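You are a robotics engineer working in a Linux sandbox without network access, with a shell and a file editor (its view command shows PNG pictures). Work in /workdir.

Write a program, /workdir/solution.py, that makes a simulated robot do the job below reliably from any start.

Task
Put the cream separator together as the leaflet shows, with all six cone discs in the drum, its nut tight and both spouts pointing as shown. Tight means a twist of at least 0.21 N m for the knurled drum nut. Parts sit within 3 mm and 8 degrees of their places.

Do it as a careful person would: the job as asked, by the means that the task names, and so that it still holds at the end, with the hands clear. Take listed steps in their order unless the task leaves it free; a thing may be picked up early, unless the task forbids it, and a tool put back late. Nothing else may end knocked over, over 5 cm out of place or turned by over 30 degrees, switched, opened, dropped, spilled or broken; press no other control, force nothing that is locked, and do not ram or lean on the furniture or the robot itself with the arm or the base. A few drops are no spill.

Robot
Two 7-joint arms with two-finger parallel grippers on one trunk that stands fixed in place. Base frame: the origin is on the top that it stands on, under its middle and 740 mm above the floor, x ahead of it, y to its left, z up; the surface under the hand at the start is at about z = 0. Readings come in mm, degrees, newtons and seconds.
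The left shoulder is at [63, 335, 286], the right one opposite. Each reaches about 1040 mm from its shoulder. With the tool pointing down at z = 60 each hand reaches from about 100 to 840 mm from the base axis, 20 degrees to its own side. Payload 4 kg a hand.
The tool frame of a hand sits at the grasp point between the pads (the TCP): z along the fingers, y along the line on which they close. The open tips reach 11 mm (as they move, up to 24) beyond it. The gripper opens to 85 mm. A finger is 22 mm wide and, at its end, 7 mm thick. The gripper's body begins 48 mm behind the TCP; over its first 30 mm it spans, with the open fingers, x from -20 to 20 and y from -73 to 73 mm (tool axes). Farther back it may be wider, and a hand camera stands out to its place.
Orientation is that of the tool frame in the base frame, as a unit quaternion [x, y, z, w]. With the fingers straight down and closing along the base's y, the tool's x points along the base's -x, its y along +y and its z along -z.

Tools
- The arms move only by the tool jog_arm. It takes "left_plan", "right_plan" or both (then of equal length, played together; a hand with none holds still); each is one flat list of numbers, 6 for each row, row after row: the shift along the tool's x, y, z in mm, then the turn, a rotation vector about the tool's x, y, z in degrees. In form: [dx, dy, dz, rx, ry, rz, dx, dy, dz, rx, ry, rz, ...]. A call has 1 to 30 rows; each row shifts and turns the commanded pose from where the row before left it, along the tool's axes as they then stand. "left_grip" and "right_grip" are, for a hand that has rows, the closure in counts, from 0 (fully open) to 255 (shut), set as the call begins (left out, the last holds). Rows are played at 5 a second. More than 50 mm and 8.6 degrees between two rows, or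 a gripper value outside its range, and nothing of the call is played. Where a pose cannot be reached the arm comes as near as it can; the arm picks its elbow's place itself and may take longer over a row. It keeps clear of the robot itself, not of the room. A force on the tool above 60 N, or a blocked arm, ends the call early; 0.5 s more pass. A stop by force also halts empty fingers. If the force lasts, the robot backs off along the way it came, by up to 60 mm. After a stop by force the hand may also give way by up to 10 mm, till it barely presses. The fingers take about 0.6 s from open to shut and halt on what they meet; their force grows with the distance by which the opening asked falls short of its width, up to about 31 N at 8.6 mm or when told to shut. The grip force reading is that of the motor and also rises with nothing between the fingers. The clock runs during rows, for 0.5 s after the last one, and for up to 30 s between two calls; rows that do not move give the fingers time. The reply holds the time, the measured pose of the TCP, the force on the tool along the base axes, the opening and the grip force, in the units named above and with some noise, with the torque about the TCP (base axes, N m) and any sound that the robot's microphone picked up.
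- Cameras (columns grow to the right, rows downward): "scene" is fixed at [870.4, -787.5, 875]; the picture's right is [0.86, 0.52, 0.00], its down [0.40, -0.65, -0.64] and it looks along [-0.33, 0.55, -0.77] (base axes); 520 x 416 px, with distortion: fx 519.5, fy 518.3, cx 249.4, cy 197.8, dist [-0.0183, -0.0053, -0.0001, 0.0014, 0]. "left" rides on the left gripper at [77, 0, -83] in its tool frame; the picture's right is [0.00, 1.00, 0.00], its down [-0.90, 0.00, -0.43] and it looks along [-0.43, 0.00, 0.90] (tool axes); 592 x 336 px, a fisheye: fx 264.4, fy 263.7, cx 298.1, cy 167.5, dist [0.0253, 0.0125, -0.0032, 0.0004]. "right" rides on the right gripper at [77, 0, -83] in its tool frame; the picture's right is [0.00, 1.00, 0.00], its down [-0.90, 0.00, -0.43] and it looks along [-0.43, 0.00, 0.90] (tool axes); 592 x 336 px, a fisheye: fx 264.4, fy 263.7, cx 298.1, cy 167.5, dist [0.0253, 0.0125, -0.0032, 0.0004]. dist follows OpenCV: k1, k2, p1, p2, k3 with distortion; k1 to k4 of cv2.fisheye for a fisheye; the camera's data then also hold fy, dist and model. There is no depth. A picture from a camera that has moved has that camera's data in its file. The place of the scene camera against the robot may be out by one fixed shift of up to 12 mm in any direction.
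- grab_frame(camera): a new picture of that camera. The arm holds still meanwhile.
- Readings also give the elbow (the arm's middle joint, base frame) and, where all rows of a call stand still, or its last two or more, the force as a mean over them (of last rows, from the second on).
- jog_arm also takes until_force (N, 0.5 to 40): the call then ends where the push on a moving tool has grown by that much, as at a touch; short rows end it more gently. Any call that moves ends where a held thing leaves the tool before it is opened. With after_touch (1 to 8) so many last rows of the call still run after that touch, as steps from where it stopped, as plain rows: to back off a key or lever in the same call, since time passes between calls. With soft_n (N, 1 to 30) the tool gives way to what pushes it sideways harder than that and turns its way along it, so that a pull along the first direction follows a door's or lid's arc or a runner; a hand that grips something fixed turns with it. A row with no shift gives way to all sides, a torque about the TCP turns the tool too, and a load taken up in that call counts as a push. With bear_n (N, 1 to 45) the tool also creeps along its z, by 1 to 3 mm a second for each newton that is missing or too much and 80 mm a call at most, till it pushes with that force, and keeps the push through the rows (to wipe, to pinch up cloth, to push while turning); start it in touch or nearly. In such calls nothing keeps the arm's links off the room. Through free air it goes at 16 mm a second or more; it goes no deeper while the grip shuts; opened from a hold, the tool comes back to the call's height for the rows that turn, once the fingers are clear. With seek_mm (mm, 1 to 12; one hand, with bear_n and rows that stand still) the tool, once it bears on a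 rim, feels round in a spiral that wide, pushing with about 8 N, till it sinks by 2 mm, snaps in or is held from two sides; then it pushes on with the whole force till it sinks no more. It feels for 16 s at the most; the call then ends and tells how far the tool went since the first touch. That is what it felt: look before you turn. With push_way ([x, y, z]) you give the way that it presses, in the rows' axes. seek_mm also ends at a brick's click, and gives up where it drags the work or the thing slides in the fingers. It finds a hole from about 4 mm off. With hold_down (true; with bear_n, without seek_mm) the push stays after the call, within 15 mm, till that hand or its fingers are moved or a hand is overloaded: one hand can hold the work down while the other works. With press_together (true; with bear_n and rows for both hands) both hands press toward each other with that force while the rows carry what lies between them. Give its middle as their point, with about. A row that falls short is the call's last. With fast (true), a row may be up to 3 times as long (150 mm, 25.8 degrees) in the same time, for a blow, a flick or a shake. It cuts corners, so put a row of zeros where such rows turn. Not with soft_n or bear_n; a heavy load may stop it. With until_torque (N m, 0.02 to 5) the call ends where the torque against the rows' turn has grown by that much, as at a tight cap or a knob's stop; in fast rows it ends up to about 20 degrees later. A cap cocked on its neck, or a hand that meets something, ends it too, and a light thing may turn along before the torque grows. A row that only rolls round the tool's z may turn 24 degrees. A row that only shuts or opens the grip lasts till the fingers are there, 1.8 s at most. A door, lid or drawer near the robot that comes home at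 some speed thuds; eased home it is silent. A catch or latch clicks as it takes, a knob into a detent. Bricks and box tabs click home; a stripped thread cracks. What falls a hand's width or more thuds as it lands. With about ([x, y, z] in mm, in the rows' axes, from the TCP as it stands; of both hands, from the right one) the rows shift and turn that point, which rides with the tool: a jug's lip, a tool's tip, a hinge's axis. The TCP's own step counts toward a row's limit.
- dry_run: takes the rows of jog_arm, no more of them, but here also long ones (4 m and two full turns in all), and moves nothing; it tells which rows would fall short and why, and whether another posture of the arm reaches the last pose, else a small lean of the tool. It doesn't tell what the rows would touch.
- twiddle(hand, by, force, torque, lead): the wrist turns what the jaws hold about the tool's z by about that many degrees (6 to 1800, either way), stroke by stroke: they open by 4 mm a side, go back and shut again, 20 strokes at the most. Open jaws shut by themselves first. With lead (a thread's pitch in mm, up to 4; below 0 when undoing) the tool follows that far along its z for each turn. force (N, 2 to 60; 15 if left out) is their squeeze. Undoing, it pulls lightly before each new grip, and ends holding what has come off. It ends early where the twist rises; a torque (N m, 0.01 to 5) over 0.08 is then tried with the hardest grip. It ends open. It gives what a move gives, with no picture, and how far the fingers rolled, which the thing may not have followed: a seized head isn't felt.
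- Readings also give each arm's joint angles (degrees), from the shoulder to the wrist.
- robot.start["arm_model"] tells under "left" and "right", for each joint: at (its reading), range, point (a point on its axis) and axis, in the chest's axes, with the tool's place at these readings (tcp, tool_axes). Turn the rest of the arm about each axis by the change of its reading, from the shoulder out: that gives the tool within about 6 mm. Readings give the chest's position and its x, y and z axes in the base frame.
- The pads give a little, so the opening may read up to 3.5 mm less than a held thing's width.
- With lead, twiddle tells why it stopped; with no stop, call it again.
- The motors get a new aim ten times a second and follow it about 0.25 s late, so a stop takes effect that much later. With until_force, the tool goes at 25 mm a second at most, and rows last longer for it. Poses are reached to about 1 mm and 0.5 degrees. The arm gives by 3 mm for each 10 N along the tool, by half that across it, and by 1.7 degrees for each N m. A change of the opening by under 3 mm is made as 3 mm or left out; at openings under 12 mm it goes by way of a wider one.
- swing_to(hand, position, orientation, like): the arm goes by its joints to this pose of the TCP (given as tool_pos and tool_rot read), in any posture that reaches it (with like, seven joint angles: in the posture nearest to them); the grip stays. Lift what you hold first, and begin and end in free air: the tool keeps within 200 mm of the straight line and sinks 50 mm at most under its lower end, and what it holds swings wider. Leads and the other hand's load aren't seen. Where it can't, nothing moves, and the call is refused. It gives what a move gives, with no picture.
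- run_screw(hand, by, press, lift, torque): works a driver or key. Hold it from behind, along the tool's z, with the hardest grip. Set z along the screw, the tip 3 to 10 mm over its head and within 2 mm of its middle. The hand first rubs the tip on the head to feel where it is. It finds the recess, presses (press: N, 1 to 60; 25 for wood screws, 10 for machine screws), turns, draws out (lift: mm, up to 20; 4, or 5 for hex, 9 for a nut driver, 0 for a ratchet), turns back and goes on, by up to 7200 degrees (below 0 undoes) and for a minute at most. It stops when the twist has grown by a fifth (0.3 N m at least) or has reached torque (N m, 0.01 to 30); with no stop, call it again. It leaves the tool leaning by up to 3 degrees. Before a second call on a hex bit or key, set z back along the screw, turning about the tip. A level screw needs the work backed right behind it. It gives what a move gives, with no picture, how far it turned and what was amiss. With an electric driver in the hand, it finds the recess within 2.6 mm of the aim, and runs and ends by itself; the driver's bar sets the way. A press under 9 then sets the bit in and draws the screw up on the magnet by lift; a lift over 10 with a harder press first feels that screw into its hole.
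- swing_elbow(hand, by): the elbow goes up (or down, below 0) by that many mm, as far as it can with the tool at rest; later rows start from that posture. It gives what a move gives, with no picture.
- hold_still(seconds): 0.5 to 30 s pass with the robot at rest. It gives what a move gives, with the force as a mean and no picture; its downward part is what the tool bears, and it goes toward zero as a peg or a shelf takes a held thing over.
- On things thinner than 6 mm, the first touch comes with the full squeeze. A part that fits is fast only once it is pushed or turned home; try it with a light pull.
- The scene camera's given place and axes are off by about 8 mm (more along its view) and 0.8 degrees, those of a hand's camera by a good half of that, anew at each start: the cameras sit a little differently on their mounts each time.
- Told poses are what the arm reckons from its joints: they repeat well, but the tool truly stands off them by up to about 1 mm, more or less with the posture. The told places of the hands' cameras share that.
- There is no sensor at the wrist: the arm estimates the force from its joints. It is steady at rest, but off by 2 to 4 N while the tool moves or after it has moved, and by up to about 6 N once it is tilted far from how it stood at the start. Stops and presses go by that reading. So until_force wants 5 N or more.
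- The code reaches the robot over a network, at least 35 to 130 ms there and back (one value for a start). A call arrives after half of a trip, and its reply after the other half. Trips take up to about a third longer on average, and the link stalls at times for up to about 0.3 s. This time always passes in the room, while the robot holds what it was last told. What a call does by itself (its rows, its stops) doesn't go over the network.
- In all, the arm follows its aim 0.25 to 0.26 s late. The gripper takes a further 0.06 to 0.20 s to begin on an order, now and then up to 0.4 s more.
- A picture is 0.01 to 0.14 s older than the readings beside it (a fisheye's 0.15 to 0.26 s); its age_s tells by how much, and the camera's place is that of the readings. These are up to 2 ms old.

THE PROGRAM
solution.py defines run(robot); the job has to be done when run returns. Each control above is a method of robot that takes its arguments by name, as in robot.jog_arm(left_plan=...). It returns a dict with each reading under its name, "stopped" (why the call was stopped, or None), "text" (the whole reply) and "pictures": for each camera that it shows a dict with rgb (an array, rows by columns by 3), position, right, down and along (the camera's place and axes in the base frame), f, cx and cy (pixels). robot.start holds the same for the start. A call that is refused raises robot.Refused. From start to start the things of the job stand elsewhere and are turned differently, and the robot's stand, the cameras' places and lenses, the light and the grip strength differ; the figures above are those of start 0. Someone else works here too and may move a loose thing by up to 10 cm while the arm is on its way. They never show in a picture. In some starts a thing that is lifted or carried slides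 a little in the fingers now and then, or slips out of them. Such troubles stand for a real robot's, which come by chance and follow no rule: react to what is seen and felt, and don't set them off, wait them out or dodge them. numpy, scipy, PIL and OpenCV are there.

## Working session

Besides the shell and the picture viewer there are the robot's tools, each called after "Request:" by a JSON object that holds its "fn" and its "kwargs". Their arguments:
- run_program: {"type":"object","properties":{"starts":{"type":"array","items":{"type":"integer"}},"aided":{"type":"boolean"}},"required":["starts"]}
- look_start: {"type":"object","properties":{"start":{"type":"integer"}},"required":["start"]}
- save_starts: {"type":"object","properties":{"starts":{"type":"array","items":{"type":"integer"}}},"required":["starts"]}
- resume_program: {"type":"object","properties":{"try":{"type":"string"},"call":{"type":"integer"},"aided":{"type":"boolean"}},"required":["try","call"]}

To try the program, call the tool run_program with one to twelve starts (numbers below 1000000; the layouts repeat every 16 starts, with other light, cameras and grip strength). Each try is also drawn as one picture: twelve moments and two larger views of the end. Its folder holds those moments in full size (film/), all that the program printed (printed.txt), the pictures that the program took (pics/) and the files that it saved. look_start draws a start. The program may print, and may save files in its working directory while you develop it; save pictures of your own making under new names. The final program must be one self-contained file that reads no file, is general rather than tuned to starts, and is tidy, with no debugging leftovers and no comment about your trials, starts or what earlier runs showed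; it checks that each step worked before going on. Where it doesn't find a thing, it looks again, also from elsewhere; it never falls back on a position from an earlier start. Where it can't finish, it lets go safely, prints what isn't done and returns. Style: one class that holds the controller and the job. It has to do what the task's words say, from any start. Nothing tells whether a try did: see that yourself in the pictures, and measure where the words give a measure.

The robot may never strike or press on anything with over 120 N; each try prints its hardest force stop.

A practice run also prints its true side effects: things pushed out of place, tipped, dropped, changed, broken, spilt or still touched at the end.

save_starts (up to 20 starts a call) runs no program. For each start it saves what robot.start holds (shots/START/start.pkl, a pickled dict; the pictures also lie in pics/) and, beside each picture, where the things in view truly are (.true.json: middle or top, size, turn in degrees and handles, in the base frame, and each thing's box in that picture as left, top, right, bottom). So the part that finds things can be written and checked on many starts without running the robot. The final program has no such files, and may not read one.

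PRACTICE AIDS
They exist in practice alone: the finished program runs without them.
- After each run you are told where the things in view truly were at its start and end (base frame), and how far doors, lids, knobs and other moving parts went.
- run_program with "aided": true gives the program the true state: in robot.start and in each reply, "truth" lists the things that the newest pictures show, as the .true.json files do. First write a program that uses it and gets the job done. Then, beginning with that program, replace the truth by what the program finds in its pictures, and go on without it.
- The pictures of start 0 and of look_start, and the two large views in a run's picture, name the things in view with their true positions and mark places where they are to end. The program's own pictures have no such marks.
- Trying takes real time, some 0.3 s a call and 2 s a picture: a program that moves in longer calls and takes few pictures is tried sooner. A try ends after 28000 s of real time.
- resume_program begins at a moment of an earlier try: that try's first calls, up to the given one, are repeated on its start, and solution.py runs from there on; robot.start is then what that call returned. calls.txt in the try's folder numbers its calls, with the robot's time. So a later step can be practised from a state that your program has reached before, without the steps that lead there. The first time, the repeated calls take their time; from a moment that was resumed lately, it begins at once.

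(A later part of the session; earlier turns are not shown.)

```bash
cd /workdir/dev; cat p1_geom.py p2_shapes.py p3_vision.py
```

```text
"""Assembles the cream separator from its loose parts, in the leaflet's order.

Every part is described as a few solids. The hand cameras find a part by matching the outline
of those solids to the edges in their pictures: on the table, in the hand and in its place.
Lengths are in mm, angles in degrees, poses are 4 x 4 matrices in the base frame.
"""
import functools
import itertools
from types import SimpleNamespace

import cv2
import numpy as np
from scipy.spatial.transform import Rotation

X, Y, Z = np.eye(3)


# ---------------------------------------------------------------------------------- geometry

def unit(v):
    return v / (np.linalg.norm(v, axis=-1, keepdims=True) + 1e-12)


def wrap(angle):
    return (angle + 180) % 360 - 180


def heading(angle):
    return np.array([np.cos(np.radians(angle)), np.sin(np.radians(angle)), 0.0])


def bearing(v):
    return np.degrees(np.arctan2(v[1], v[0]))


def angle_between(a, b):
    return np.degrees(np.arctan2(np.linalg.norm(np.cross(a, b)), np.dot(a, b)))


def shift(*offset):
    pose = np.eye(4)
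    pose[:3, 3] = np.ravel(offset)
    return pose


def turn(vector, about=(0, 0, 0)):
    """The turn by a rotation vector about a point."""
    pose = np.eye(4)
    pose[:3, :3] = Rotation.from_rotvec(np.array(vector, float), degrees=True).as_matrix()
    pose[:3, 3] = about - pose[:3, :3] @ about
    return pose


def rotation_vector(pose):
    return Rotation.from_matrix(pose[:3, :3]).as_rotvec(degrees=True)


def swing(a, b):
    """The rotation vector of the shortest turn that takes direction a to direction b."""
    normal = np.cross(a, b)
    if np.linalg.norm(normal) < 1e-9:
        normal = np.cross(a, X if abs(a[0]) < 0.9 else Y)
    return unit(normal) * angle_between(a, b)


def inverse(pose):
    return np.linalg.inv(pose)


def apply(pose, points):
    return np.asarray(points, float) @ pose[:3, :3].T + pose[:3, 3]


def tilt_of(pose):
    return angle_between(pose[:3, 2], Z)


def grid(*ranges):
    """All offsets within these (extent, step) ranges along x, y and z."""
    axes = [np.arange(-(extent // step), extent // step + 1) * step for extent, step in ranges]
    return np.stack(np.meshgrid(*axes), -1).reshape(-1, 3).astype(float)


def pointing_down(yaw):
    """The tool's attitude with the fingers down and the camera on the side of that bearing."""
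    return turn(Z * yaw) @ turn(X * 180)


# ---------------------------------------------------------------------------------- solids

def solid(paint, profile, core=(0, 0), at=(0, 0, 0), axis=Z):
    """A closed profile of (radius, height) points, swept round an axis or round a rectangle."""
    profile, core = np.array(profile, float), np.array(core, float)
    pose = shift(at) @ turn(swing(Z, unit(np.array(axis, float))))
    radius = profile[:, 0].max()
    per_quarter = int(np.clip(radius / 2, 2, 16))
    spine, outward = [], []
    for quarter in range(4):
        corner, after = (core * np.sign(heading(90 * q + 45)[:2]) for q in (quarter, quarter + 1))
        straight = int(np.ceil(np.linalg.norm(after - corner) / 4))
        for k in range(per_quarter):
            spine.append(corner)
            outward.append(heading(90 * (quarter + k / per_quarter)))
        for k in range(straight + bool(straight)):
            spine.append(corner + (after - corner) * k / straight)
            outward.append(heading(90 * (quarter + 1)))
    spine, outward = np.pad(spine, ((0, 0), (0, 1))), np.array(outward)

    def sweep(radius_height):
        r, z = np.array(radius_height).T[:, :, None, None]
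        return r * outward + z * Z

    sides = np.roll(profile, -1, axis=0) - profile
    normals = unit(sides)[:, ::-1] * (1, -1)
    before = np.roll(normals, 1, axis=0)
    sharp = ((normals * before).sum(1) < 0.9) & (profile[:, 0] > 0)
    skin = [(start + side * (k + 0.5) / n, normal)
            for start, side, normal in zip(profile, sides, normals)
            for n in [int(np.ceil(np.linalg.norm(side) / 3.5))] for k in range(n)
            if start[0] + abs(side[0]) > 0]
    skin_points, skin_normals = np.array(skin).transpose(1, 0, 2)

    lid = grid((core[0], 3), (core[1], 3), (0, 1)) + Z * profile[:, 1].max()
    cloud = (spine + sweep(skin_points)).reshape(-1, 3)
    low = profile[:, 1].min() - 1
    section = np.zeros((int(4 * (np.ptp(profile[:, 1]) + 2)) + 1, int(4 * radius) + 6), np.uint8)
    cv2.fillPoly(section, [np.round((profile - (0, low)) * 4).astype(np.int32)], 1)
    section = cv2.erode(section, np.ones((5, 5), np.uint8), borderType=cv2.BORDER_REPLICATE)
    return SimpleNamespace(
        paint=paint, pose=pose, profile=profile, core=core, low=low, section=section.astype(bool),
        middle=apply(pose, Z * (low + 1 + np.ptp(profile[:, 1]) / 2)),
        size=np.hypot(radius + np.hypot(*core), np.ptp(profile[:, 1]) / 2),
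        creases=spine + sweep(profile[sharp]), along=np.cross(Z, outward),
        faces=np.array([sweep(before[sharp]), sweep(normals[sharp])]),
        evenly=np.arange(len(spine)) % np.clip(radius // profile[sharp, :1], 1, 4) == 0,
        skin=spine + sweep(skin_points), normals=sweep(skin_normals),
        uphill=sweep(skin_normals[:, ::-1] * (-1, 1)),
        cloud=np.vstack([cloud, (spine + sweep(profile)).reshape(-1, 3), lid[:len(lid) * core.any()]]))


def rod(paint, radius, low, high, **where):
    return solid(paint, [(0, low), (radius, low), (radius, high), (0, high)], **where)


def block(paint, half_x, half_y, low, high, rounding=0.8, **where):
    return rod(paint, rounding, low, high, core=(half_x - rounding, half_y - rounding), **where)


def inside(piece, points):
    """Which points, in the solid's own frame, lie within it."""
    across = np.maximum(np.abs(points[..., :2]) - piece.core, 0)
    rows = np.clip((points[..., 2] - piece.low) * 4 + 0.5, 0, len(piece.section) - 1)
    columns = np.minimum(np.hypot(across[..., 0], across[..., 1]) * 4 + 0.5,
                         piece.section.shape[1] - 1)
    return piece.section[rows.astype(int), columns.astype(int)]


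def hidden(points, eye, bodies):
    """Which points lie behind one of the bodies, each a shape and its pose, seen from the eye."""
    covered = np.zeros(len(points), bool)
    rays = unit(eye - points)
    for shape, pose in bodies:
        for piece in shape:
            offset = apply(pose, piece.middle) - points
            abreast = (offset * rays).sum(1)
            half_chord = np.sqrt(np.maximum(piece.size ** 2 - (offset ** 2).sum(1) + abreast ** 2, 0))
            near = np.flatnonzero((half_chord > 0) & (abreast + half_chord > 1) & ~covered)
            if len(near):
                steps = np.linspace(np.maximum(abreast - half_chord, 1)[near],
                                    (abreast + half_chord)[near], int(piece.size) + 8).T
                march = points[near, None] + steps[..., None] * rays[near, None]
                covered[near] = inside(piece, apply(inverse(pose @ piece.pose), march)).any(1)
    return covered


def outline(shape, pose, eye, others=()):
    """Points and directions of the creases and silhouettes that the eye sees of a shape."""
    points, directions = [], []
    for piece in shape:
        frame = pose @ piece.pose
        local = apply(inverse(frame), eye)
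        sight = local - piece.creases
        facing = ((sight * piece.faces).sum(3) > 0).any(0) & piece.evenly
        found = [piece.creases[facing]]
        along = [np.broadcast_to(piece.along, piece.creases.shape)[facing]]
        side = ((local - piece.skin) * piece.normals).sum(2)
        ring, k = np.nonzero(side * np.roll(side, -1, axis=1) < 0)
        after = (k + 1) % side.shape[1]
        share = (side[ring, k] / (side[ring, k] - side[ring, after]))[:, None]
        found.append(piece.skin[ring, k] * (1 - share) + piece.skin[ring, after] * share)
        along.append(piece.uphill[ring, k])
        points.append(apply(frame, np.vstack(found)))
        directions.append(np.vstack(along) @ frame[:3, :3].T)
    points, directions = np.vstack(points), np.vstack(directions)
    seen = ~hidden(points, eye, [(shape, pose), *others])
    return points[seen], directions[seen]


def merged(bodies):
    """Several bodies as one shape."""
    return [SimpleNamespace(**{**vars(piece), 'pose': pose @ piece.pose, 'middle': apply(pose, piece.middle)})
            for shape, pose in bodies for piece in shape]


def skin_of(shape):
    return np.vstack([apply(piece.pose, piece.cloud) for piece in shape])


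def gap(shape, pose, other):
    """The farthest that a point of a shape lies apart between two poses."""
    points = skin_of(shape)[::20]
    return np.linalg.norm(apply(pose, points) - apply(other, points), axis=1).max()


def raised(pose, height):
    return shift(Z * height) @ pose


def surface(piece, pose, count):
    """About so many points on a solid's surface, with their normals."""
    frame = pose @ piece.pose
    points, normals = piece.skin.reshape(-1, 3), piece.normals.reshape(-1, 3)
    chosen = np.random.default_rng(0).permutation(len(points))[:count]
    return apply(frame, points[chosen]), normals[chosen] @ frame[:3, :3].T


# ---------------------------------------------------------------------------------- the parts

def cup(paint, height, floor=()):
    """The wall that both spouts and the float chamber share: a skirt below and a lip on top."""
    return solid(paint, [(40.3, 0), (43.7, 0), (43.7, height - 6), (39.7, height - 6),
                         (39.7, height - 1), (39.2, height - 0.4), (36.2, height - 0.4),
                         (36.2, height - 10), (40.3, height - 10), *floor])


def pipe(paint, height):
    return rod(paint, 7.9, 0, 59.5, at=(42, 0, height), axis=(1, 0, -0.18))


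SHAPES = {
    'stand': [block('red', 59.5, 74.8, 2.5, 10, rounding=24),
              solid('red', [(0, 10), (44.7, 10), (35.5, 22), (33.5, 28), (32.5, 38), (32.5, 93.6),
                            (46, 93.6), (46, 99.6), (39.6, 99.6), (39.6, 104.4), (37.5, 106.5),
                            (0, 106.5)]),
              rod('pale', 9.1, 106.5, 111.7), block('pale', 3.8, 3.8, 111.7, 123.3),
              rod('red', 16, 28, 50, at=(0, 0, 74.4), axis=X),
              block('pale', 4.3, 4.3, 50, 81.8, at=(0, 0, 74.4), axis=X)],
    'crank': [block('red', 10.5, 10.5, 0, 24.7, rounding=1.3),
              block('red', 25.6, 6.8, 17, 24.8, at=(36.2, 0, 0)),
              solid('black', [(0, 24.8), (6.6, 24.8), (10.7, 31.5), (10.7, 63.8), (6.7, 69),
                              (0, 69)], at=(54, 0, 0))],
    'drum bottom': [solid('pale', [(0, 0), (15, 0), (15, 8), (29, 8), (29, 16), (11, 18),
                                   (11, 31.5), (8, 31.5), (8, 79.7), (6, 83), (0, 83)])],
    'sealing ring': [solid('black', [(24, 0), (29, 0), (29, 4), (24, 4)])],
    'cone disc': [solid('pale', [(22, 0), (24, 0), (24, 1.8), (12.6, 16), (8.6, 16), (8.6, 13.5),
                                  (11, 13.5)])],
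    'drum hood': [solid('pale', [(26, 0), (29.1, 0), (29.1, 28.8), (15.6, 45.3), (15.6, 49.2),
                                  (8.6, 49.2), (8.6, 45), (12, 45), (26, 27)])],
    'drum nut': [solid('yellow', [(8.3, 0), (14.1, 0), (14.1, 12), (8.3, 12)])],
    'skim milk spout': [cup('blue', 68), pipe('blue', 43.6)],
    'cream spout': [cup('yellow', 42, [(40.3, 14), (17.9, 27), (17.9, 25), (40.3, 12)]),
                    pipe('yellow', 20)],
    'float chamber': [cup('pale', 42, [(40.3, 11.7), (26.9, 11.7), (26.9, 16.7), (23, 16.7),
                                        (23, 11.7), (0, 11.7), (0, 9), (40.3, 9)])],
    'float': [solid('red', [(0, 0), (19, 0), (22, 2.6), (22, 10.8), (5.7, 12.4), (5.7, 27),
                            (4.5, 28), (0, 28)])],
    'milk tank': [solid('pale', [(40.3, 0), (43.6, 0), (43.6, 8.6), (66.5, 43.5), (70.3, 53),
                                  (74, 85), (70.6, 85), (67.2, 54), (63.5, 44.5), (42.1, 11.7),
                                  (0, 11.7), (0, 9), (40.3, 9)]),
                  solid('pale', [(5.8, 11.7), (10, 11.7), (10, 29), (5.8, 29)])],
    'tap': [solid('black', [(0, 74.7), (7, 74.7), (10.8, 77.7), (10.8, 90.8), (8.8, 92.8),
                            (0, 92.8)]),
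            rod('pale', 4.7, 0, 74.7)],
    'plinth': [rod('wood', 26.2, -12, 0)],
    'holder': [rod('wood', 14.2, 0, 22)],
    'peg': [solid('wood', [(0, -11), (14, -11), (14, 0), (7.5, 0), (7.5, 23), (0, 23)])],
    'rack': [block('wood', 160, 125, 0, 10, rounding=12)],
    'tray': [block('wood', 165, 155, 0, 10, rounding=12)],
    'leaflet': [block('pale', 160, 210, -1, 0, at=(-93, 0, 131), axis=(131, 0, 93))],
}
ON_RACK = [('rack', np.eye(4)),
           *((kind, shift(-40, 0, 22)) for kind in ('plinth', 'sealing ring')),
           *((kind, shift(-120, 85, 10)) for kind in ('holder', 'tap')),
           *((kind, shift(x, y, 21)) for x in (40, 120) for y in (85, 0, -85)
             for kind in ('peg', 'cone disc'))]
SHAPES['full rack'] = merged((SHAPES[kind], pose) for kind, pose in ON_RACK)
BOARDS, POSTS = ('rack', 'tray'), ('plinth', 'holder', 'peg')
FIXTURES = ('stand', 'full rack', 'tray', 'leaflet')


def tip_reach(opening):
    """How far the fingertips stand beyond the tool's centre point at this opening."""
    return np.sqrt(57.15 ** 2 - (opening / 2 - 5) ** 2) - 32.5


PAD = block('black', 11, 3.35, -36.4, 0, rounding=0.3)
KNUCKLE = block('black', 20, 18, -70, -27)


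def fingers(tool, opening, piece=PAD):
    """Both pads, or both knuckles, as bodies."""
    aside = opening / 2 + piece.core[1] + piece.profile[1, 0] + (0.3 if piece is PAD else 2)
    return [([piece], tool @ shift(0, side * aside, tip_reach(opening))) for side in (-1, 1)]

# ---------------------------------------------------------------------------------- pictures

def project(view, points):
    local = apply(inverse(view.pose), points)
    k = view.distortion
    if view.fisheye:
        radius = np.hypot(local[..., 0], local[..., 1]) + 1e-9
        angle = np.arctan2(radius, local[..., 2])
        scale = angle * np.polyval([*k[::-1], 1], np.minimum(angle, 1.5) ** 2) / radius
    else:
        scale = 1 / np.maximum(local[..., 2], 1)
        squared = np.minimum((local[..., :2] ** 2).sum(-1) * scale ** 2, 1)
        scale = scale * np.polyval([k[4], k[1], k[0], 1], squared)
    return local[..., :2] * scale[..., None] * view.focal + view.centre


def in_picture(view, pixels, margin=3):
    rows, columns = view.image.shape[:2]
    within = ((pixels >= margin) & (pixels < (columns - margin, rows - margin))).all(-1)
    return within & (np.linalg.norm(pixels - view.centre, axis=-1) < 290 - margin)


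def sample(image, pixels):
    """The image's values at an array of pixels with two leading dimensions."""
    return cv2.remap(image, pixels.astype(np.float32), None, cv2.INTER_LINEAR,
                     borderMode=cv2.BORDER_REPLICATE)


def edge_strength(view, pixels, normals):
    """How clear an edge runs across the normals at these pixels: its contrast and 0 to 1."""
    gx, gy = (sample(gradient, pixels) for gradient in view.gradients)
    nx, ny = normals[:, None, :1], normals[:, None, 1:]
    across = np.linalg.norm(gx * nx + gy * ny, axis=2)
    excess = np.maximum(across - np.linalg.norm(gx * ny - gy * nx, axis=2), 0) ** 2
    return across, excess / (excess + 6 ** 2)


def traced(view, shape, pose, others=()):
    """The visible outline: its points, their pixels, and the outline's normals in the picture."""
    points, directions = outline(shape, pose, view.pose[:3, 3], [*others, *view.hand_bodies])
    pixels = project(view, points)
    tangents = project(view, points + directions * 0.5) - pixels
    keep = in_picture(view, pixels)
    return points[keep], pixels[keep], unit(tangents[keep])[:, ::-1] * (1, -1)


def edges_near(view, shape, pose, reach, others=()):
    """For each outline point, the edges within reach pixels to either side of it."""
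    points, pixels, normals = traced(view, shape, pose, others)
    if not len(points):
        return None
    steps = np.arange(-reach - 0.5, reach + 0.6, 0.5)
    contrast, strength = edge_strength(view, pixels[:, None] + steps[:, None] * normals[:, None],
                                       normals)
    left, middle, right = contrast[:, :-2], contrast[:, 1:-1], contrast[:, 2:]
    peak = (middle > left) & (middle >= right)
    offsets = steps[1:-1] + peak * 0.25 * (right - left) / np.maximum(2 * middle - left - right, 1e-6)
    moved = project(view, points[:, None] + 0.1 * np.eye(3)) - pixels[:, None]
    return SimpleNamespace(points=points, offsets=offsets, strength=strength[:, 1:-1] * peak,
                           slope=10 * (moved * normals[:, None]).sum(2))


def motion_rows(edges, frame):
    """How each point's offset follows a small shift along a frame's axes and a turn about them."""
    turning = np.radians(np.cross(edges.points - frame[:3, 3], edges.slope))
    return np.hstack([edges.slope @ frame[:3, :3], turning @ frame[:3, :3]])


def motion(step):
    return shift(step[:3]) @ turn(step[3:6])


def align(rows, edges, reach, spread, wanted):
    """The step that lays the outline on its edges, drawn toward wanted within spread."""
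    offsets = np.vstack([e.offsets for e in edges])
    strength = np.vstack([e.strength for e in edges])
    prior = np.diag(1 / np.square(spread))
    step = np.zeros(rows.shape[1])
    for width in np.geomspace(max(reach / 2, 0.7), 0.7, 8):
        miss = offsets - (rows @ step)[:, None]
        weights = strength * np.exp(-0.5 * (miss / width) ** 2)
        total = weights.sum(1)
        aim = (weights * offsets).sum(1) / (total + 1e-9)
        weighted = rows.T * total / (total + 0.3) / (2 + width) ** 2
        step = np.linalg.solve(weighted @ rows + prior, weighted @ aim + prior @ wanted)
    support = (strength * np.exp(-0.5 * (offsets - (rows @ step)[:, None]) ** 2 / 0.8 ** 2)).max(1)
    return step, support


def refine(views, shape, pose, spread, others=(), reaches=(5, 3, 2), frame=None):
    """The pose that fits the views best, and the share of its outline that lies on edges.

    spread tells how far it is likely to be off: along the frame's x, y, z and about them.
    """
    frame = shift(apply(pose, shape[0].middle)) if frame is None else frame
    within, moved, score = inverse(frame) @ pose, np.zeros(6), 0.0
    for reach in reaches:
        edges = [e for e in (edges_near(v, shape, pose, reach, others) for v in views) if e]
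        if sum(len(e.points) for e in edges) < 15:
            return pose, 0.0
        rows = np.vstack([motion_rows(e, frame @ shift(moved[:3])) for e in edges])
        step, support = align(rows, edges, reach, spread, -moved)
        moved += step
        pose, score = frame @ motion(moved) @ within, support.mean()
    return pose, score


def slide(views, shape, pose, offsets, others=()):
    """How well the outline lies on edges when it is shifted by each of the offsets."""
    total, count = np.zeros(len(offsets)), 0
    for view in views:
        points, _, normals = traced(view, shape, pose, others)
        every = max(1, len(points) // 120)
        points, normals = points[::every], normals[::every]
        if len(points):
            pixels = project(view, points[:, None] + offsets)
            total += (edge_strength(view, pixels, normals)[1] * in_picture(view, pixels)).sum(0)
            count += len(points)
    return total / max(count, 30)


CAMERA_PITCH = 25.5
MOUNT = shift(77, 0, -83) @ turn(-Y * CAMERA_PITCH) @ turn(Z * 90)


def make_view(picture, camera_pose, tool=None, opening=85):
    image = cv2.GaussianBlur(picture['rgb'].astype(np.float32), (0, 0), 0.7)
    return SimpleNamespace(
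        wood=np.median(tones(image[60:190:4, 120:470:4]), axis=(0, 1)),
        image=image, pose=camera_pose, tool=tool, opening=opening,
        gradients=[cv2.Sobel(image, -1, dx, 1 - dx, scale=1 / 8) for dx in (1, 0)],
        focal=np.array([picture['f'], picture['fy']]), centre=np.array([picture['cx'], picture['cy']]),
        distortion=np.array(picture['dist']), fisheye=picture['model'] == 'fisheye',
        hand_bodies=[] if tool is None else fingers(tool, opening) + fingers(tool, opening, KNUCKLE))


def told_pose(picture):
    pose = shift(picture['position'])
    axes = np.array([picture['right'], picture['down'], picture['along']]).T
    pose[:3, :3] = Rotation.from_matrix(axes).as_matrix()
    return pose



def without_hand(view):
    return SimpleNamespace(**{**vars(view), 'hand_bodies': []})


def mount_from_pads(views):
    """The hand camera's mount, roughly: the finger pads are at known places in the tool."""
    offsets = grid((9, 0.75), (9, 0.75), (20, 2))
    scores = sum(slide([without_hand(view)], *pad, offsets @ view.pose[:3, :3].T)
                 for view in views for pad in fingers(view.tool, view.opening))
    return MOUNT @ shift(-offsets[scores.argmax()])


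def calibrate(views, stand, mount):
    """The hand camera's mount and the stand's pose, from views at several wrist angles."""
    spread = (3, 3, 6, 0.35, 0.35, 0.2, 20, 20, 0.3, 0.03, 0.03, 10)
    height = stand[2, 3]
    for reach in (5, 3, 2, 2):
        rows, edges = [], []
        for view in views:
            view.pose = view.tool @ mount
            sights = [(without_hand(view), *pad, 0) for pad in fingers(view.tool, view.opening)]
            for source, shape, pose, loose in [*sights, (view, SHAPES['stand'], stand, 1)]:
                found = edges_near(source, shape, pose, reach)
                if found:
                    edges.append(found)
                    rows.append(np.hstack([-motion_rows(found, view.pose),
                                           loose * motion_rows(found, stand)]))
        off = inverse(mount) @ MOUNT
        wanted = np.r_[off[:3, 3], rotation_vector(off), 0, 0, height - stand[2, 3], 0, 0, 0]
        step, support = align(np.vstack(rows), edges, reach, spread, wanted)
        mount, stand = mount @ motion(step[:6]), stand @ motion(step[6:])
    return mount, stand, support.mean()
```

```bash
cd /workdir/dev; cat p3b_search.py p4_arm.py x_debug.py r_all.py r_res.py res.sh lg.sh build.sh mock.py
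```

```text
# ---------------------------------------------------------------------------------- searching

DIRECTIONS = 8
PAINTS = ('red', 'blue', 'yellow', 'black', 'pale')
FLAT, TIPPED = (4, 4, 0.3, 0.03, 0.03, 5), (4, 4, 1.5, 3, 3, 5)
CELL, MAP_CORNER, MAP_SIZE = 2, np.array([130, -760]), (340, 710)


def cells_of(points):
    return tuple(np.clip((points[:, :2] - MAP_CORNER) / CELL + 0.5, 0,
                         np.subtract(MAP_SIZE, 1)).astype(int).T)


def height_map(bodies, margin):
    """The height of the bodies over the table top, each grown sideways by the margin."""
    heights = np.zeros(MAP_SIZE, np.float32)
    for shape, pose in bodies:
        points = apply(pose, skin_of(shape))
        np.maximum.at(heights, cells_of(points), points[:, 2])
    size = 2 * round(margin / CELL) + 1
    return cv2.dilate(heights, cv2.getStructuringElement(cv2.MORPH_ELLIPSE, (size, size)))


def headroom(heights, tool, points):
    """How far the points, which ride with the tool, stay above everything beneath them."""
    points = apply(tool, points)
    return (points[:, 2] - heights[cells_of(points)]).min()


def tones(image):
    """Redness, blueness and brightness on a scale that the exposure only shifts."""
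    red, green, blue = np.moveaxis(np.log(image + 8), -1, 0)
    return np.stack([red - green, blue - green, (red + green + blue) / 3], -1)


def paint_shares(view, colours):
    """How much these colours look like each of the paints, against the wood round them."""
    red, blue, bright = np.moveaxis(tones(colours) - view.wood, -1, 0)
    shares = [np.minimum(red - 0.08, blue + red + 0.05 - 0.15) / 0.15,
              np.minimum(blue - 0.15, -red - 0.1) / 0.1,
              np.minimum((-blue - 0.08) / 0.15, (0.15 - red) / 0.1),
              np.minimum((-bright - 0.45) / 0.4, (0.4 - np.abs(red)) / 0.2),
              np.minimum(blue - 0.04, 0.02 - red) / 0.07 * (bright > -0.1) * (red > -0.2)]
    return np.clip(shares, 0, 1)


def open_pixels(view, bodies):
    """Which pixels show neither the camera's own hand nor one of the bodies."""
    mask = np.ones(view.image.shape[:2], np.uint8)
    for group, margin in ((view.hand_bodies, 11), (bodies, 5)):
        for shape, pose in group:
            for piece in shape:
                pixels = project(view, apply(pose, skin_of([piece])[::3])).astype(np.int32)
                cv2.fillConvexPoly(mask, cv2.convexHull(pixels), 0)
        mask = cv2.erode(mask, np.ones((margin, margin), np.uint8))
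    return mask


def layers_of(views, bodies):
    """A function that gives, for a height, maps of the edges and paints that would lie there.

    The bodies are known already, and are left out.
    """
    xs, ys = (corner + CELL * np.arange(size) for corner, size in zip(MAP_CORNER, MAP_SIZE))
    masks = [open_pixels(view, bodies) for view in views]
    angles = np.arange(DIRECTIONS)[:, None, None] * np.float32(2 * np.pi / DIRECTIONS)

    @functools.cache
    def layer(height):
        total = np.zeros((DIRECTIONS + len(PAINTS), len(xs), len(ys)), np.float32)
        weights = np.full(total.shape[1:], 0.01, np.float32)
        for view, mask in zip(views, masks):
            near = slice(*np.searchsorted(ys, view.pose[1, 3] + np.array([-330, 330])))
            if near.stop - near.start < 3:
                continue
            points = np.stack(np.meshgrid(xs, ys[near], [height], indexing='ij'), -1)[:, :, 0]
            pixels = project(view, points)
            weight = unit(view.pose[:3, 3] - points)[..., 2] ** 4
            weight *= in_picture(view, pixels) * sample(mask, pixels)
            plan = sample(view.image, pixels)
            gx, gy = (cv2.Sobel(plan, -1, 1 - k, k, scale=1 / 8) for k in (1, 0))
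            xx, yy, xy = ((a * b).sum(2) for a, b in ((gx, gx), (gy, gy), (gx, gy)))
            across = np.sqrt(np.abs((xx + yy) / 2 + (xx - yy) / 2 * np.cos(angles) + xy * np.sin(angles)))
            excess = np.maximum(across - np.roll(across, DIRECTIONS // 2, axis=0), 0) ** 2
            edges = [e - cv2.blur(e, (11, 11)) for e in excess / (excess + 8 ** 2)]
            total[:, :, near] += weight * np.concatenate([edges, paint_shares(view, plan)])
            weights[:, near] += weight
        return (total / weights * 100).astype(np.int8)

    return layer


def painted(shape, pose, eye, others=()):
    """Points on a shape's coloured faces that the eye sees, and the numbers of their paints."""
    points, paints = [np.zeros((0, 3))], []
    for piece in shape:
        if piece.paint in PAINTS:
            spots, normals = surface(piece, pose, 150)
            spots = spots[(unit(eye - spots) * normals).sum(1) > 0.3]
            points.append(spots[~hidden(spots, eye, [(shape, pose), *others])][:25])
            paints += [PAINTS.index(piece.paint)] * len(points[-1])
    return np.vstack(points), np.array(paints, int)


def candidates(layer, shape, attitudes, free, count=8):
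    """The likeliest poses of a shape in the free cells of the map.

    Each attitude is a pose at the origin and the yaws by which it is tried.
    """
    rows, columns = MAP_SIZE
    best, which, poses = np.full(MAP_SIZE, -1, np.float32), np.zeros(MAP_SIZE, int), []
    for rest, yaws in attitudes:
        eye = apply(rest, shape[0].middle) + 3000 * Z
        edges, directions = (
            np.vstack([a[::len(a) // 70 + 1] for a in arrays])
            for arrays in zip(*(outline([piece], rest, eye, [(shape, rest)]) for piece in shape)))
        spots, paints = painted(shape, rest, eye)
        for yaw in yaws:
            normals = np.round((bearing(directions.T) + yaw + 90) / 180 * DIRECTIONS).astype(int)
            score = np.zeros(MAP_SIZE, np.float32)
            for points, maps, weight in ((edges, normals % DIRECTIONS, 1),
                                         (spots, paints + DIRECTIONS, 0.2)):
                total = np.zeros(MAP_SIZE, np.int16)
                cells = np.round(apply(turn(Z * yaw), points) / (CELL, CELL, 5)).astype(int)
                for (i, j, level), k in zip(cells, maps):
                    part = layer(5 * level)[k, max(i, 0):rows + min(i, 0), max(j, 0):columns + min(j, 0)]
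                    total[max(-i, 0):rows - max(i, 0), max(-j, 0):columns - max(j, 0)] += part
                score += total * np.float32(weight / max(len(points), 1))
            which[score > best] = len(poses)
            best = np.maximum(best, score)
            poses.append(turn(Z * yaw) @ rest)
    best[~free] = -1
    for _ in range(count):
        row, column = (int(c) for c in np.unravel_index(best.argmax(), MAP_SIZE))
        yield shift(*(MAP_CORNER + (row * CELL, column * CELL)), 0) @ poses[which[row, column]]
        cv2.circle(best, (column, row), 10, -1, -1)


def paint_match(views, shape, pose, others=()):
    """The share of a shape's coloured faces that show their paint in the views."""
    shares = []
    for view in views:
        points, paints = painted(shape, pose, view.pose[:3, 3], [*others, *view.hand_bodies])
        pixels = project(view, points)
        seen = in_picture(view, pixels)
        if seen.any():
            colours = sample(view.image, pixels[None, seen])[0]
            shares += list(paint_shares(view, colours)[paints[seen], np.arange(seen.sum())])
    return np.mean(shares) if shares else 0.0


def own_up(pose):
    """The direction of that axis of a thing which points upward."""
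    axis = np.abs(pose[2, :3]).argmax()
    return pose[:3, axis] * np.sign(pose[2, axis])


def attitudes(kind):
    """The ways in which a thing may stand on the table or on a board, as candidates wants them."""
    level, all_round = np.eye(4), range(0, 360, 6)
    if kind in FIXTURES:
        return [(level, all_round if kind == 'stand' else np.arange(-15, 15.1, 1.5))]
    skin = skin_of(SHAPES[kind])

    def resting(pose, floor):
        return raised(pose, floor - apply(pose, skin)[:, 2].min())

    if kind == 'crank' or 'spout' in kind:
        return [(resting(turn(X * 90 * (kind == 'crank')), floor), all_round) for floor in (0, 10)]
    foot = np.hypot(*skin[skin[:, 2] < 0.1, :2].T).max()
    tilts = np.degrees(np.arcsin(np.minimum(10 / foot / np.array([2.6, 1.8, 1.25]), 0.55)))
    return [*((resting(level, floor), [0]) for floor in (0, 10)),
            *((resting(turn(Y * tilt), 0), range(0, 360, 45)) for tilt in tilts)]


def rests(shape, pose, ground):
    """The ways in which a shape can rest about there: as given, level, or over a board's edge."""
    skin = skin_of(shape)
    pivot = apply(pose, skin.mean(0))

    def lowered(attitude):
        return raised(attitude, -headroom(ground, attitude, skin))

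    level = lowered(turn(swing(own_up(pose), Z), pivot) @ pose)
    found = [pose] + [level] * bool(np.abs(level - pose).max() > 0.6 or is_tipped(pose))
    points = apply(level, skin)
    borne = points[:, 2] < ground[cells_of(points)] + 6
    if points[:, 2].min() > 0.5 and not ground[cells_of(points)].all():
        away = unit((pivot - points[borne].mean(0)) * (1, 1, 0))
        for tilt in range(2, 40, 2):
            tipped = lowered(turn(np.cross(Z, away) * tilt, pivot) @ level)
            if apply(tipped, skin)[:, 2].min() < 0.5:
                return [*found, tipped]
    return found


def is_tipped(pose):
    return angle_between(own_up(pose), Z) > 1


def nearest_views(views, pose):
    return sorted(views, key=lambda view: np.linalg.norm((view.pose - pose)[:2, 3]))[:2]


def other_attitudes(views, kind, guess, others):
    """The three likeliest poses of a thing about where a guess has it, in whatever attitude."""
    shape, offsets = SHAPES[kind], grid((15, 1.5), (15, 1.5), (0, 1))
    middle = skin_of(shape).mean(0)
    poses = [turn(Z * yaw) @ rest for rest, yaws in attitudes(kind) for yaw in yaws]
    poses = [shift((apply(guess, middle) - apply(pose, middle)) * (1, 1, 0)) @ pose for pose in poses]
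    poses = sorted(poses, key=lambda pose: np.linalg.norm(rotation_vector(inverse(guess) @ pose)))[:26]
    scores = np.array([slide(nearest_views(views, guess), shape, pose, offsets, others) for pose in poses])
    return [shift(offsets[scores[k].argmax()]) @ poses[k] for k in np.argsort(-scores.max(1))[:3]]


def best_of(*fits):
    return max(fits, key=lambda fit: fit[1])


def best_fit(views, kind, guesses, ground, others):
    """The pose near one of the guesses in which a thing fits the views best, and its score."""
    shape, fits = SHAPES[kind], []
    for guess in guesses:
        nearest = nearest_views(views, guess)
        for pose in [guess] if kind in FIXTURES else rests(shape, guess, ground):
            tipped = is_tipped(pose)
            pose, score = refine(nearest, shape, pose, TIPPED if tipped else FLAT, others, (4, 3, 2))
            if tipped:
                beneath = ground[cells_of(apply(pose, skin_of(shape) * 1.15))]
                score -= 0.03 if np.ptp(beneath) > 5 else 0.1
            fits.append((pose, score + 0.2 * paint_match(nearest, shape, pose, others)))
    return best_of(*fits)


def nudged(views, shape, pose, others, offsets, turns=((0, 0, 0),)):
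    """The best of the poses that one of the turns about its origin and one of the offsets give."""
    poses = [turn(vector, pose[:3, 3]) @ pose for vector in turns]
    scores = np.array([slide(views, shape, turned, offsets, others) for turned in poses])
    which, where = np.unravel_index(scores.argmax(), scores.shape)
    return shift(offsets[where]) @ poses[which]


def aimed(views, kind, pose, others):
    """A spout's pose, turned about its axis so that its pipe fits best, and how well that shows."""
    body, piece = SHAPES[kind]
    others, near = [([body], pose), *others], grid((1.5, 0.75), (1.5, 0.75), (0, 1))

    def merit(turned):
        return (slide(views, [piece], turned, near, others).max()
                + paint_match(views, [piece], turned, others))

    pose = max((pose @ turn(Z * yaw) for yaw in range(0, 360, 3)), key=merit)
    pose, score = refine(views, [piece], pose, (0.1, 0.1, 0.5, 0.1, 0.1, 3), others, (4, 3, 2), pose)
    return pose, min(score + 0.1, paint_match(views, [piece], pose, others) + 0.1)

# ---------------------------------------------------------------------------------- the arms

HANDS = ('right', 'left')
SIDE = {'right': -1, 'left': 1}
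SHOULDER = {hand: np.array([62, 335 * SIDE[hand], 286.0]) for hand in HANDS}
UPPER_ARM, FOREARM, HAND = 421, 314, 310
FELL_SHORT = ('out of reach', 'would meet', 'was blocked', 'leant on')


def elbow_for(hand, tool):
    """The highest place of the elbow for a tool pose, and the wrist's place."""
    wrist = tool[:3, 3] - HAND * tool[:3, 2]
    span = wrist - SHOULDER[hand]
    length = np.linalg.norm(span)
    along = min((length ** 2 + UPPER_ARM ** 2 - FOREARM ** 2) / (2 * length), UPPER_ARM)
    upward = unit(Z - span * span[2] / length ** 2)
    return (SHOULDER[hand] + along * span / length + np.sqrt(UPPER_ARM ** 2 - along ** 2) * upward,
            wrist)


def slack(hand, tool):
    """How far the arm stays within its limits at a tool pose, roughly in degrees."""
    elbow, wrist = elbow_for(hand, tool)
    length = np.linalg.norm(wrist - SHOULDER[hand])
    forearm = (wrist - elbow) @ tool[:3, :3]
    bend = angle_between(forearm, Z)
    twist = abs(bearing(forearm)) if tool[2, 2] < -0.75 else 0
    return min((724 - length) / 2, (length - 260) / 2, 113 - bend, bend - 12, 160 - twist)


def outward(hand, place):
    """The bearing of a place from the shoulder: the yaw at which the wrist is least twisted."""
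    return bearing(place - SHOULDER[hand])


def within_reach(hand, tool, limit):
    """The tool's pose, drawn toward the middle of the arm's range by up to limit if it lies beyond."""
    for _ in range(limit // 3):
        if slack(hand, tool) > 0:
            break
        toward = SHOULDER[hand] + 480 * heading(outward(hand, tool[:3, 3])) - tool[:3, 3]
        tool = shift(3 * unit(toward * (1, 1, 0))) @ tool
    return tool


def straight_way(hand, start, goal, step):
    """Poses from start to goal, one for each row; the wrist turns the way round that it can."""
    def coordinates(tool):
        lean = swing(-Z, tool[:3, 2])
        middle = outward(hand, elbow_for(hand, tool)[1])
        yaw = bearing((turn(-lean) @ tool)[:3, 0])
        return np.r_[tool[:3, 3], lean, middle + wrap(yaw - middle)]

    first = coordinates(start)
    change = coordinates(goal) - first
    turning = np.linalg.norm(change[3:6]) + abs(change[6])
    count = max(1, int(np.ceil(max(np.linalg.norm(change[:3]) / step, turning / 8.2))))
    return [shift(c[:3]) @ turn(c[3:6]) @ pointing_down(c[6])
            for c in first + np.outer(np.arange(1, count + 1) / count, change)]


def rows_along(poses):
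    return [np.r_[change[:3, 3], rotation_vector(change)]
            for change in (inverse(a) @ b for a, b in zip(poses, poses[1:]))]


def rolls(angle):
    """Rows that turn the tool about its own axis."""
    count = int(abs(angle) // 20) + 1
    return [np.r_[0, 0, 0, 0, 0, angle / count]] * count


def arm_points(hand, tool):
    """Points along the underside of the upper arm and the forearm."""
    elbow, wrist = elbow_for(hand, tool)
    return np.vstack([np.linspace(SHOULDER[hand], elbow, 24)[4:], np.linspace(elbow, wrist, 12)]) - 58 * Z


@functools.lru_cache(32)
def hand_points(opening):
    """Points all over the fingers, the gripper, its camera and the wrist, in the tool's frame."""
    tip, half = tip_reach(opening), opening / 2
    boxes = [((-11, half, tip - 12), (11, half + 7, tip), 5),
             ((-14, half, tip - 30), (14, half + 15, tip - 12), 9),
             ((-20, half, -48), (20, half + 28, tip - 30), 13),
             ((-20, 0, -78), (20, 50 + 0.27 * opening, -48), 14),
             ((40, 0, -100), (92, 15, -66), 15),
             ((-40, 0, -100), (40, 40, -78), 16), ((-44, 0, -310), (44, 44, -140), 30)]
    points = np.vstack([
        np.stack(np.meshgrid(*(np.linspace(a, b, int((b - a) / step) + 2) for a, b in zip(low, high))),
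                 -1).reshape(-1, 3) for low, high, step in boxes])
    return np.vstack([points, points * (1, -1, 1)])

import pickle, time as _time, traceback, sys
np.set_printoptions(suppress=True, linewidth=200, precision=2)
def fmt(p): return f'{p[:3,3].round(1)} z{(p[:3,2][:2]*57.3).round(1)} yaw {bearing(p[:3,0]):.1f}'
class Spy:
    """counts calls, logs the unusual lines of replies"""
    def __init__(s, robot, n=0): s.r, s.n, s.start, s.Refused = robot, n, robot.start, robot.Refused; s.truth = {}; s.last = robot.start
    def __getattr__(s, name):
        def call(**kw):
            try: L = getattr(s.r, name)(**kw)
            finally: s.n += 1
            s.last = L
            extra = [l for l in L['text'].split('\n') if l and not l.startswith(('left_', 'right_', 'chest', 'time', 'truth', 'hardest', 'stops so')) and 'joints allow' not in l]
            if extra and name != 'grab_frame': print(f'   ![{s.n}]', ' | '.join(extra).replace('the force on the tool changed by as much as was asked; the commanded pose now lies on the row\'s line, as far along as the tool got', 'touch')[:420])
            return L
        return call
_best_fit = best_fit
def best_fit(views, kind, *a):
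    p, sc = _best_fit(views, kind, *a); print(f'  fit {kind} {sc:.2f}', fmt(p)); return p, sc
class Dev(Assembler):
    tag = ''
    def look(s):
        v = super().look(); L = s.robot.last; hand = s.hand
        s.pname = f'p{s.robot.n:04d}_{hand[0]}_{s.tag}'.replace(' ', '_')
        pickle.dump(dict(pic=L['pictures'][hand], hand=hand, truth=L.get('truth'), read={k: x for k, x in s.state.items() if k not in ('pictures', 'truth')}, world=s.world()), open(s.pname + '.pkl', 'wb'))
        return v
    def world(s): return {k: x for k, x in vars(s).items() if k not in ('robot', 'state', 'view', 'fitted')} | {'count': len(s.fitted)}
    def snap(s, name):
        pickle.dump(s.world(), open(f'snap{s.robot.n}.pkl', 'wb')); print(f'== snap {s.robot.n} t={s.state["time"]} cpu={_time.process_time():.0f} {name}', flush=True)
    def restore(s, f):
        vars(s).update(pickle.load(open(f, 'rb'))); s.fitted = LEAFLET[:s.count]; s.robot.n = int(f.split('snap')[-1][:-4])
    def show(s, tag=''):
        L = s.state; h = s.hand
        print(f'  {tag} {h[0]} pos', L[h + '_tool_pos'], 'open', L[h + '_opening'], L[h + '_finger_force'], 'q', [int(x) for x in L[h + '_joint angles']], 'elb', round(L[h + '_elbow'][2] - elbow_for(h, s.tool(h))[0][2]), 'n', s.robot.n)
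    def tru(s, name, near=None):
        T = [t for t in s.robot.last.get('truth') or [] if name in t['name'] and (name != 'float' or t['name'] == name)]
        if near is not None: T = sorted(T, key=lambda t: np.linalg.norm(np.array(t['centre']) - near))[:1]
        return [f"T{t['centre']} y{t['yaw']} t{t['tilt']} z{t['foot_top_z']}" for t in T]
    def calibrate_camera(s):
        r = super().calibrate_camera(); d = inverse(MOUNT) @ s.mount[s.hand]; print(f'  cal {s.hand} {r:.2f}', d[:3, 3], rotation_vector(d), fmt(s.stand), s.tru('stand')); return r
    def survey(s): s.tag = 'survey'; super().survey(); s.snap('survey')
    def plan(s, step, thing):
        p = super().plan(step, thing); print(*((f'  plan {p.hand} merit {p.merit:.1f} wide {p.wide:.0f} grip {p.grip.width}', fmt(thing.pose @ p.grasp)) if p else ['  NO PLAN'])); return p
    def locate(s, thing):
        try: r = super().locate(thing); print(f'  moved {r:.1f}', end=''); return r
        finally: print('  loc', s.pname, s.tru(thing.kind, thing.pose[:3, 3]))
    def pick(s, step): super().pick(step); s.show('picked')
    def unfold(s): s.show('unfold'); super().unfold(); s.show('unfolded')
    def sight_load(s, view):
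        a = s.load.held; r = super().sight_load(view); d = s.load.held @ inverse(a)
        print(f'  held {r:.2f} d', (s.load.held - a)[:3, 3].round(1), rotation_vector(d).round(1), 'open', s.opening(), s.pname, s.tru(s.load.kind, s.tool()[:3, 3]), (view.tool @ s.load.held)[:3, 3].round(1)); return r
    def sight_machine(s, view, others):
        b = s.stand; r = super().sight_machine(view, others); print(f'  stand {r:.2f} d', (s.stand - b)[:3, 3].round(1), f'yaw {bearing(s.stand[:3,0]):.1f}', s.tru('stand')); return r
    def push(s, goal, way, force):
        r = super().push(goal, way, force); print(f'  push short {r:.1f} off', (s.tool() - goal)[:3, 3].round(1), 'F', s.state[s.hand + '_force'], 'n', s.robot.n); return r
    def lift_ring(s, step):
        o = s.opening()
        try: super().lift_ring(step)
        finally: print('  ring', o, s.opening(), s.pname, s.tru('ring'))
    def sight_seated(s, step, height=0):
        r = super().sight_seated(step, height); seat = s.stand @ step.seat
        print(f'  check {LAST[0]:.2f}', fmt(inverse(seat) @ r), f'misfit {misfit(SHAPES[step.kind], r, seat):.1f}', s.pname, s.tru(step.kind, seat[:3, 3] + 8 * Z)); return r
    def set_down(s, step, for_good=False): print('  SET DOWN'); super().set_down(step, for_good); print('  set down at', fmt(s.known(step.kind).pose))
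    def fit(s, step):
        s.tag = step.kind; print('--', len(s.fitted), step.kind); super().fit(step); s.snap(step.kind)
    def recover(s):
        s.show('trouble'); print('   ', s.tru(s.tag, s.tool()[:3, 3])); s.snap('trouble'); super().recover()
LAST = [0]; _refine = refine
def refine(*a):
    r = _refine(*a); LAST[0] = r[1]; return r
def guarded(f, b):
    out = sys.stdout; sys.stdout = open('log.txt', 'w'); msg = 'finished'
    try: f()
    except Exception as e: traceback.print_exc(file=sys.stdout); msg = repr(e)[:200]; b.snap('error')
    sys.stdout.close(); sys.stdout = out
    print(len(b.fitted), 'fitted;', msg, '; t', b.state['time'], [l.strip().split(': ')[-1][4:50] for l in open('log.txt') if l.startswith(('Trying', 'Giving'))])
def run(robot):
    b = Dev(Spy(robot)); guarded(b.run, b)
def run(robot):
    b = Dev(Spy(robot)); b.restore('SNAP')
    def go():
        b.assemble(); b.withdraw()
    guarded(go, b)
#!/bin/bash
# res.sh RUN SNAP : build a resume program
cd /workdir/dev; sed "s#SNAP#/workdir/runs/$1/snap$2.pkl#" r_res.py > /tmp/r_res.py; ./build.sh x_debug.py /tmp/r_res.py
#!/bin/bash
# lg.sh RUN PATTERN [max lines] : the log of those steps
awk -v p="$2" '/^-- /{on=($0 ~ p)} on' /workdir/runs/$1/log.txt | sed 's/  */ /g; s/\[ /[/g; s/ \]/]/g; s/\.0\([],]\)/\1/g' | grep -v "^ stand 0\.[5-9]\|^== snap.*trouble" | cut -c1-${4:-230} | head -${3:-40}
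#!/bin/bash
cd /workdir/dev; cat p1_geom.py p2_shapes.py p3_vision.py p3b_search.py p4_arm.py p5_job.py "$@" > ../solution.py; python3 -c "import ast;ast.parse(open('../solution.py').read())"
"""kinematic stand-in: catches crashes only"""
import sys, os, pickle, glob, numpy as np
from scipy.spatial.transform import Rotation
G={}; exec(compile(open('/workdir/solution.py').read(),'solution.py','exec'),G)
S=int(sys.argv[1]); stand,things=pickle.load(open(f'/workdir/dev/world{S}.pkl','rb'))
class Mock:
    Refused=type('Refused',(Exception,),{})
    def __init__(s,d):
        s.s=pickle.load(open('/workdir/shots/4/start.pkl','rb')); s.pic={h:pickle.load(open(f'{d}/{h[0]}_over0.pkl','rb'))['pic'] for h in('left','right')}
        s.s.update(stopped=None,text=''); s.start=dict(s.s); s.rows=0
    def pose(s,h):
        p=G['shift'](s.s[h+'_tool_pos']); p[:3,:3]=Rotation.from_quat(s.s[h+'_tool_rot']).as_matrix(); return p
    def jog_arm(s,**k):
        for h in('left','right'):
            if h+'_plan' in k:
                p=s.pose(h); R=np.reshape(k[h+'_plan'],(-1,6)); assert len(R)<=30
                for r in R:
                    assert np.linalg.norm(r[:3])<=50 and (np.linalg.norm(r[3:])<=8.6 or np.linalg.norm(r[3:5])<1e-6 and abs(r[5])<=24),r
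                    p=p@G['motion'](r)
                    if G['slack'](h,p)<-2: print('SLACK',h,round(G['slack'](h,p)),p[:3,3].round())
                s.s[h+'_tool_pos']=list(p[:3,3]); s.s[h+'_tool_rot']=Rotation.from_matrix(p[:3,:3]).as_quat(); s.s['time']+=.2*len(R)+.6
                if h+'_grip' in k: s.s[h+'_opening']=85.3-.3345*k[h+'_grip'] if k[h+'_grip']<255 else W[0]; s.s[h+'_finger_force']=.5
        return dict(s.s,stopped=None)
    def grab_frame(s,camera):
        P=dict(s.pic[camera]); c=s.pose(camera)@G['MOUNT']; P.update(position=c[:3,3],right=c[:3,0],down=c[:3,1],along=c[:3,2],rgb=np.full_like(P['rgb'],128))
        return dict(s.s,pictures={camera:P})
    def swing_to(s,hand,position,orientation,**k): s.s[hand+'_tool_pos']=position; s.s[hand+'_tool_rot']=orientation; s.s[hand+'_elbow']=[0,0,900]; return dict(s.s)
    def twiddle(s,**k): return dict(s.s,stopped='rose to the torque')
    def __getattr__(s,n): return lambda **k: dict(s.s)
W=[0]; _plan=G['Assembler'].plan
def plan(s,st,th):
    p=_plan(s,st,th)
    if p and not s.load: W[0]=p.grip.width
    return p
G['Assembler'].plan=plan; G['aimed']=lambda v,k,p,o:(p,.6)
B=[]; A=G['Assembler']; init=A.__init__
A.__init__=lambda s,r:(init(s,r),B.append(s))[0]
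G['mount_from_pads']=lambda v:G['MOUNT']; G['slide']=lambda v,sh,p,o,*a,**k:-np.linalg.norm(o,axis=1)
G['nudged']=lambda v,sh,p,*a,**k:G['raised'](p,8) if len(a[1])==7*7*19 else p
G['refine']=lambda v,sh,p,*a,**k:(p,.6); G['calibrate']=lambda v,st,m:(m,st,.6)
G['candidates']=lambda l,sh,*a,**k:[stand if sh is G['SHAPES']['stand'] else [t.pose for t in things if G['SHAPES'][t.kind] is sh or t.kind=='rack' and sh is G['SHAPES']['full rack']][0]]
G['other_attitudes']=lambda v,k,g,o:[g]
os.makedirs('/tmp/mock',exist_ok=True); os.chdir('/tmp/mock'); G['run'](Mock('/workdir/runs/006_start4'))
```

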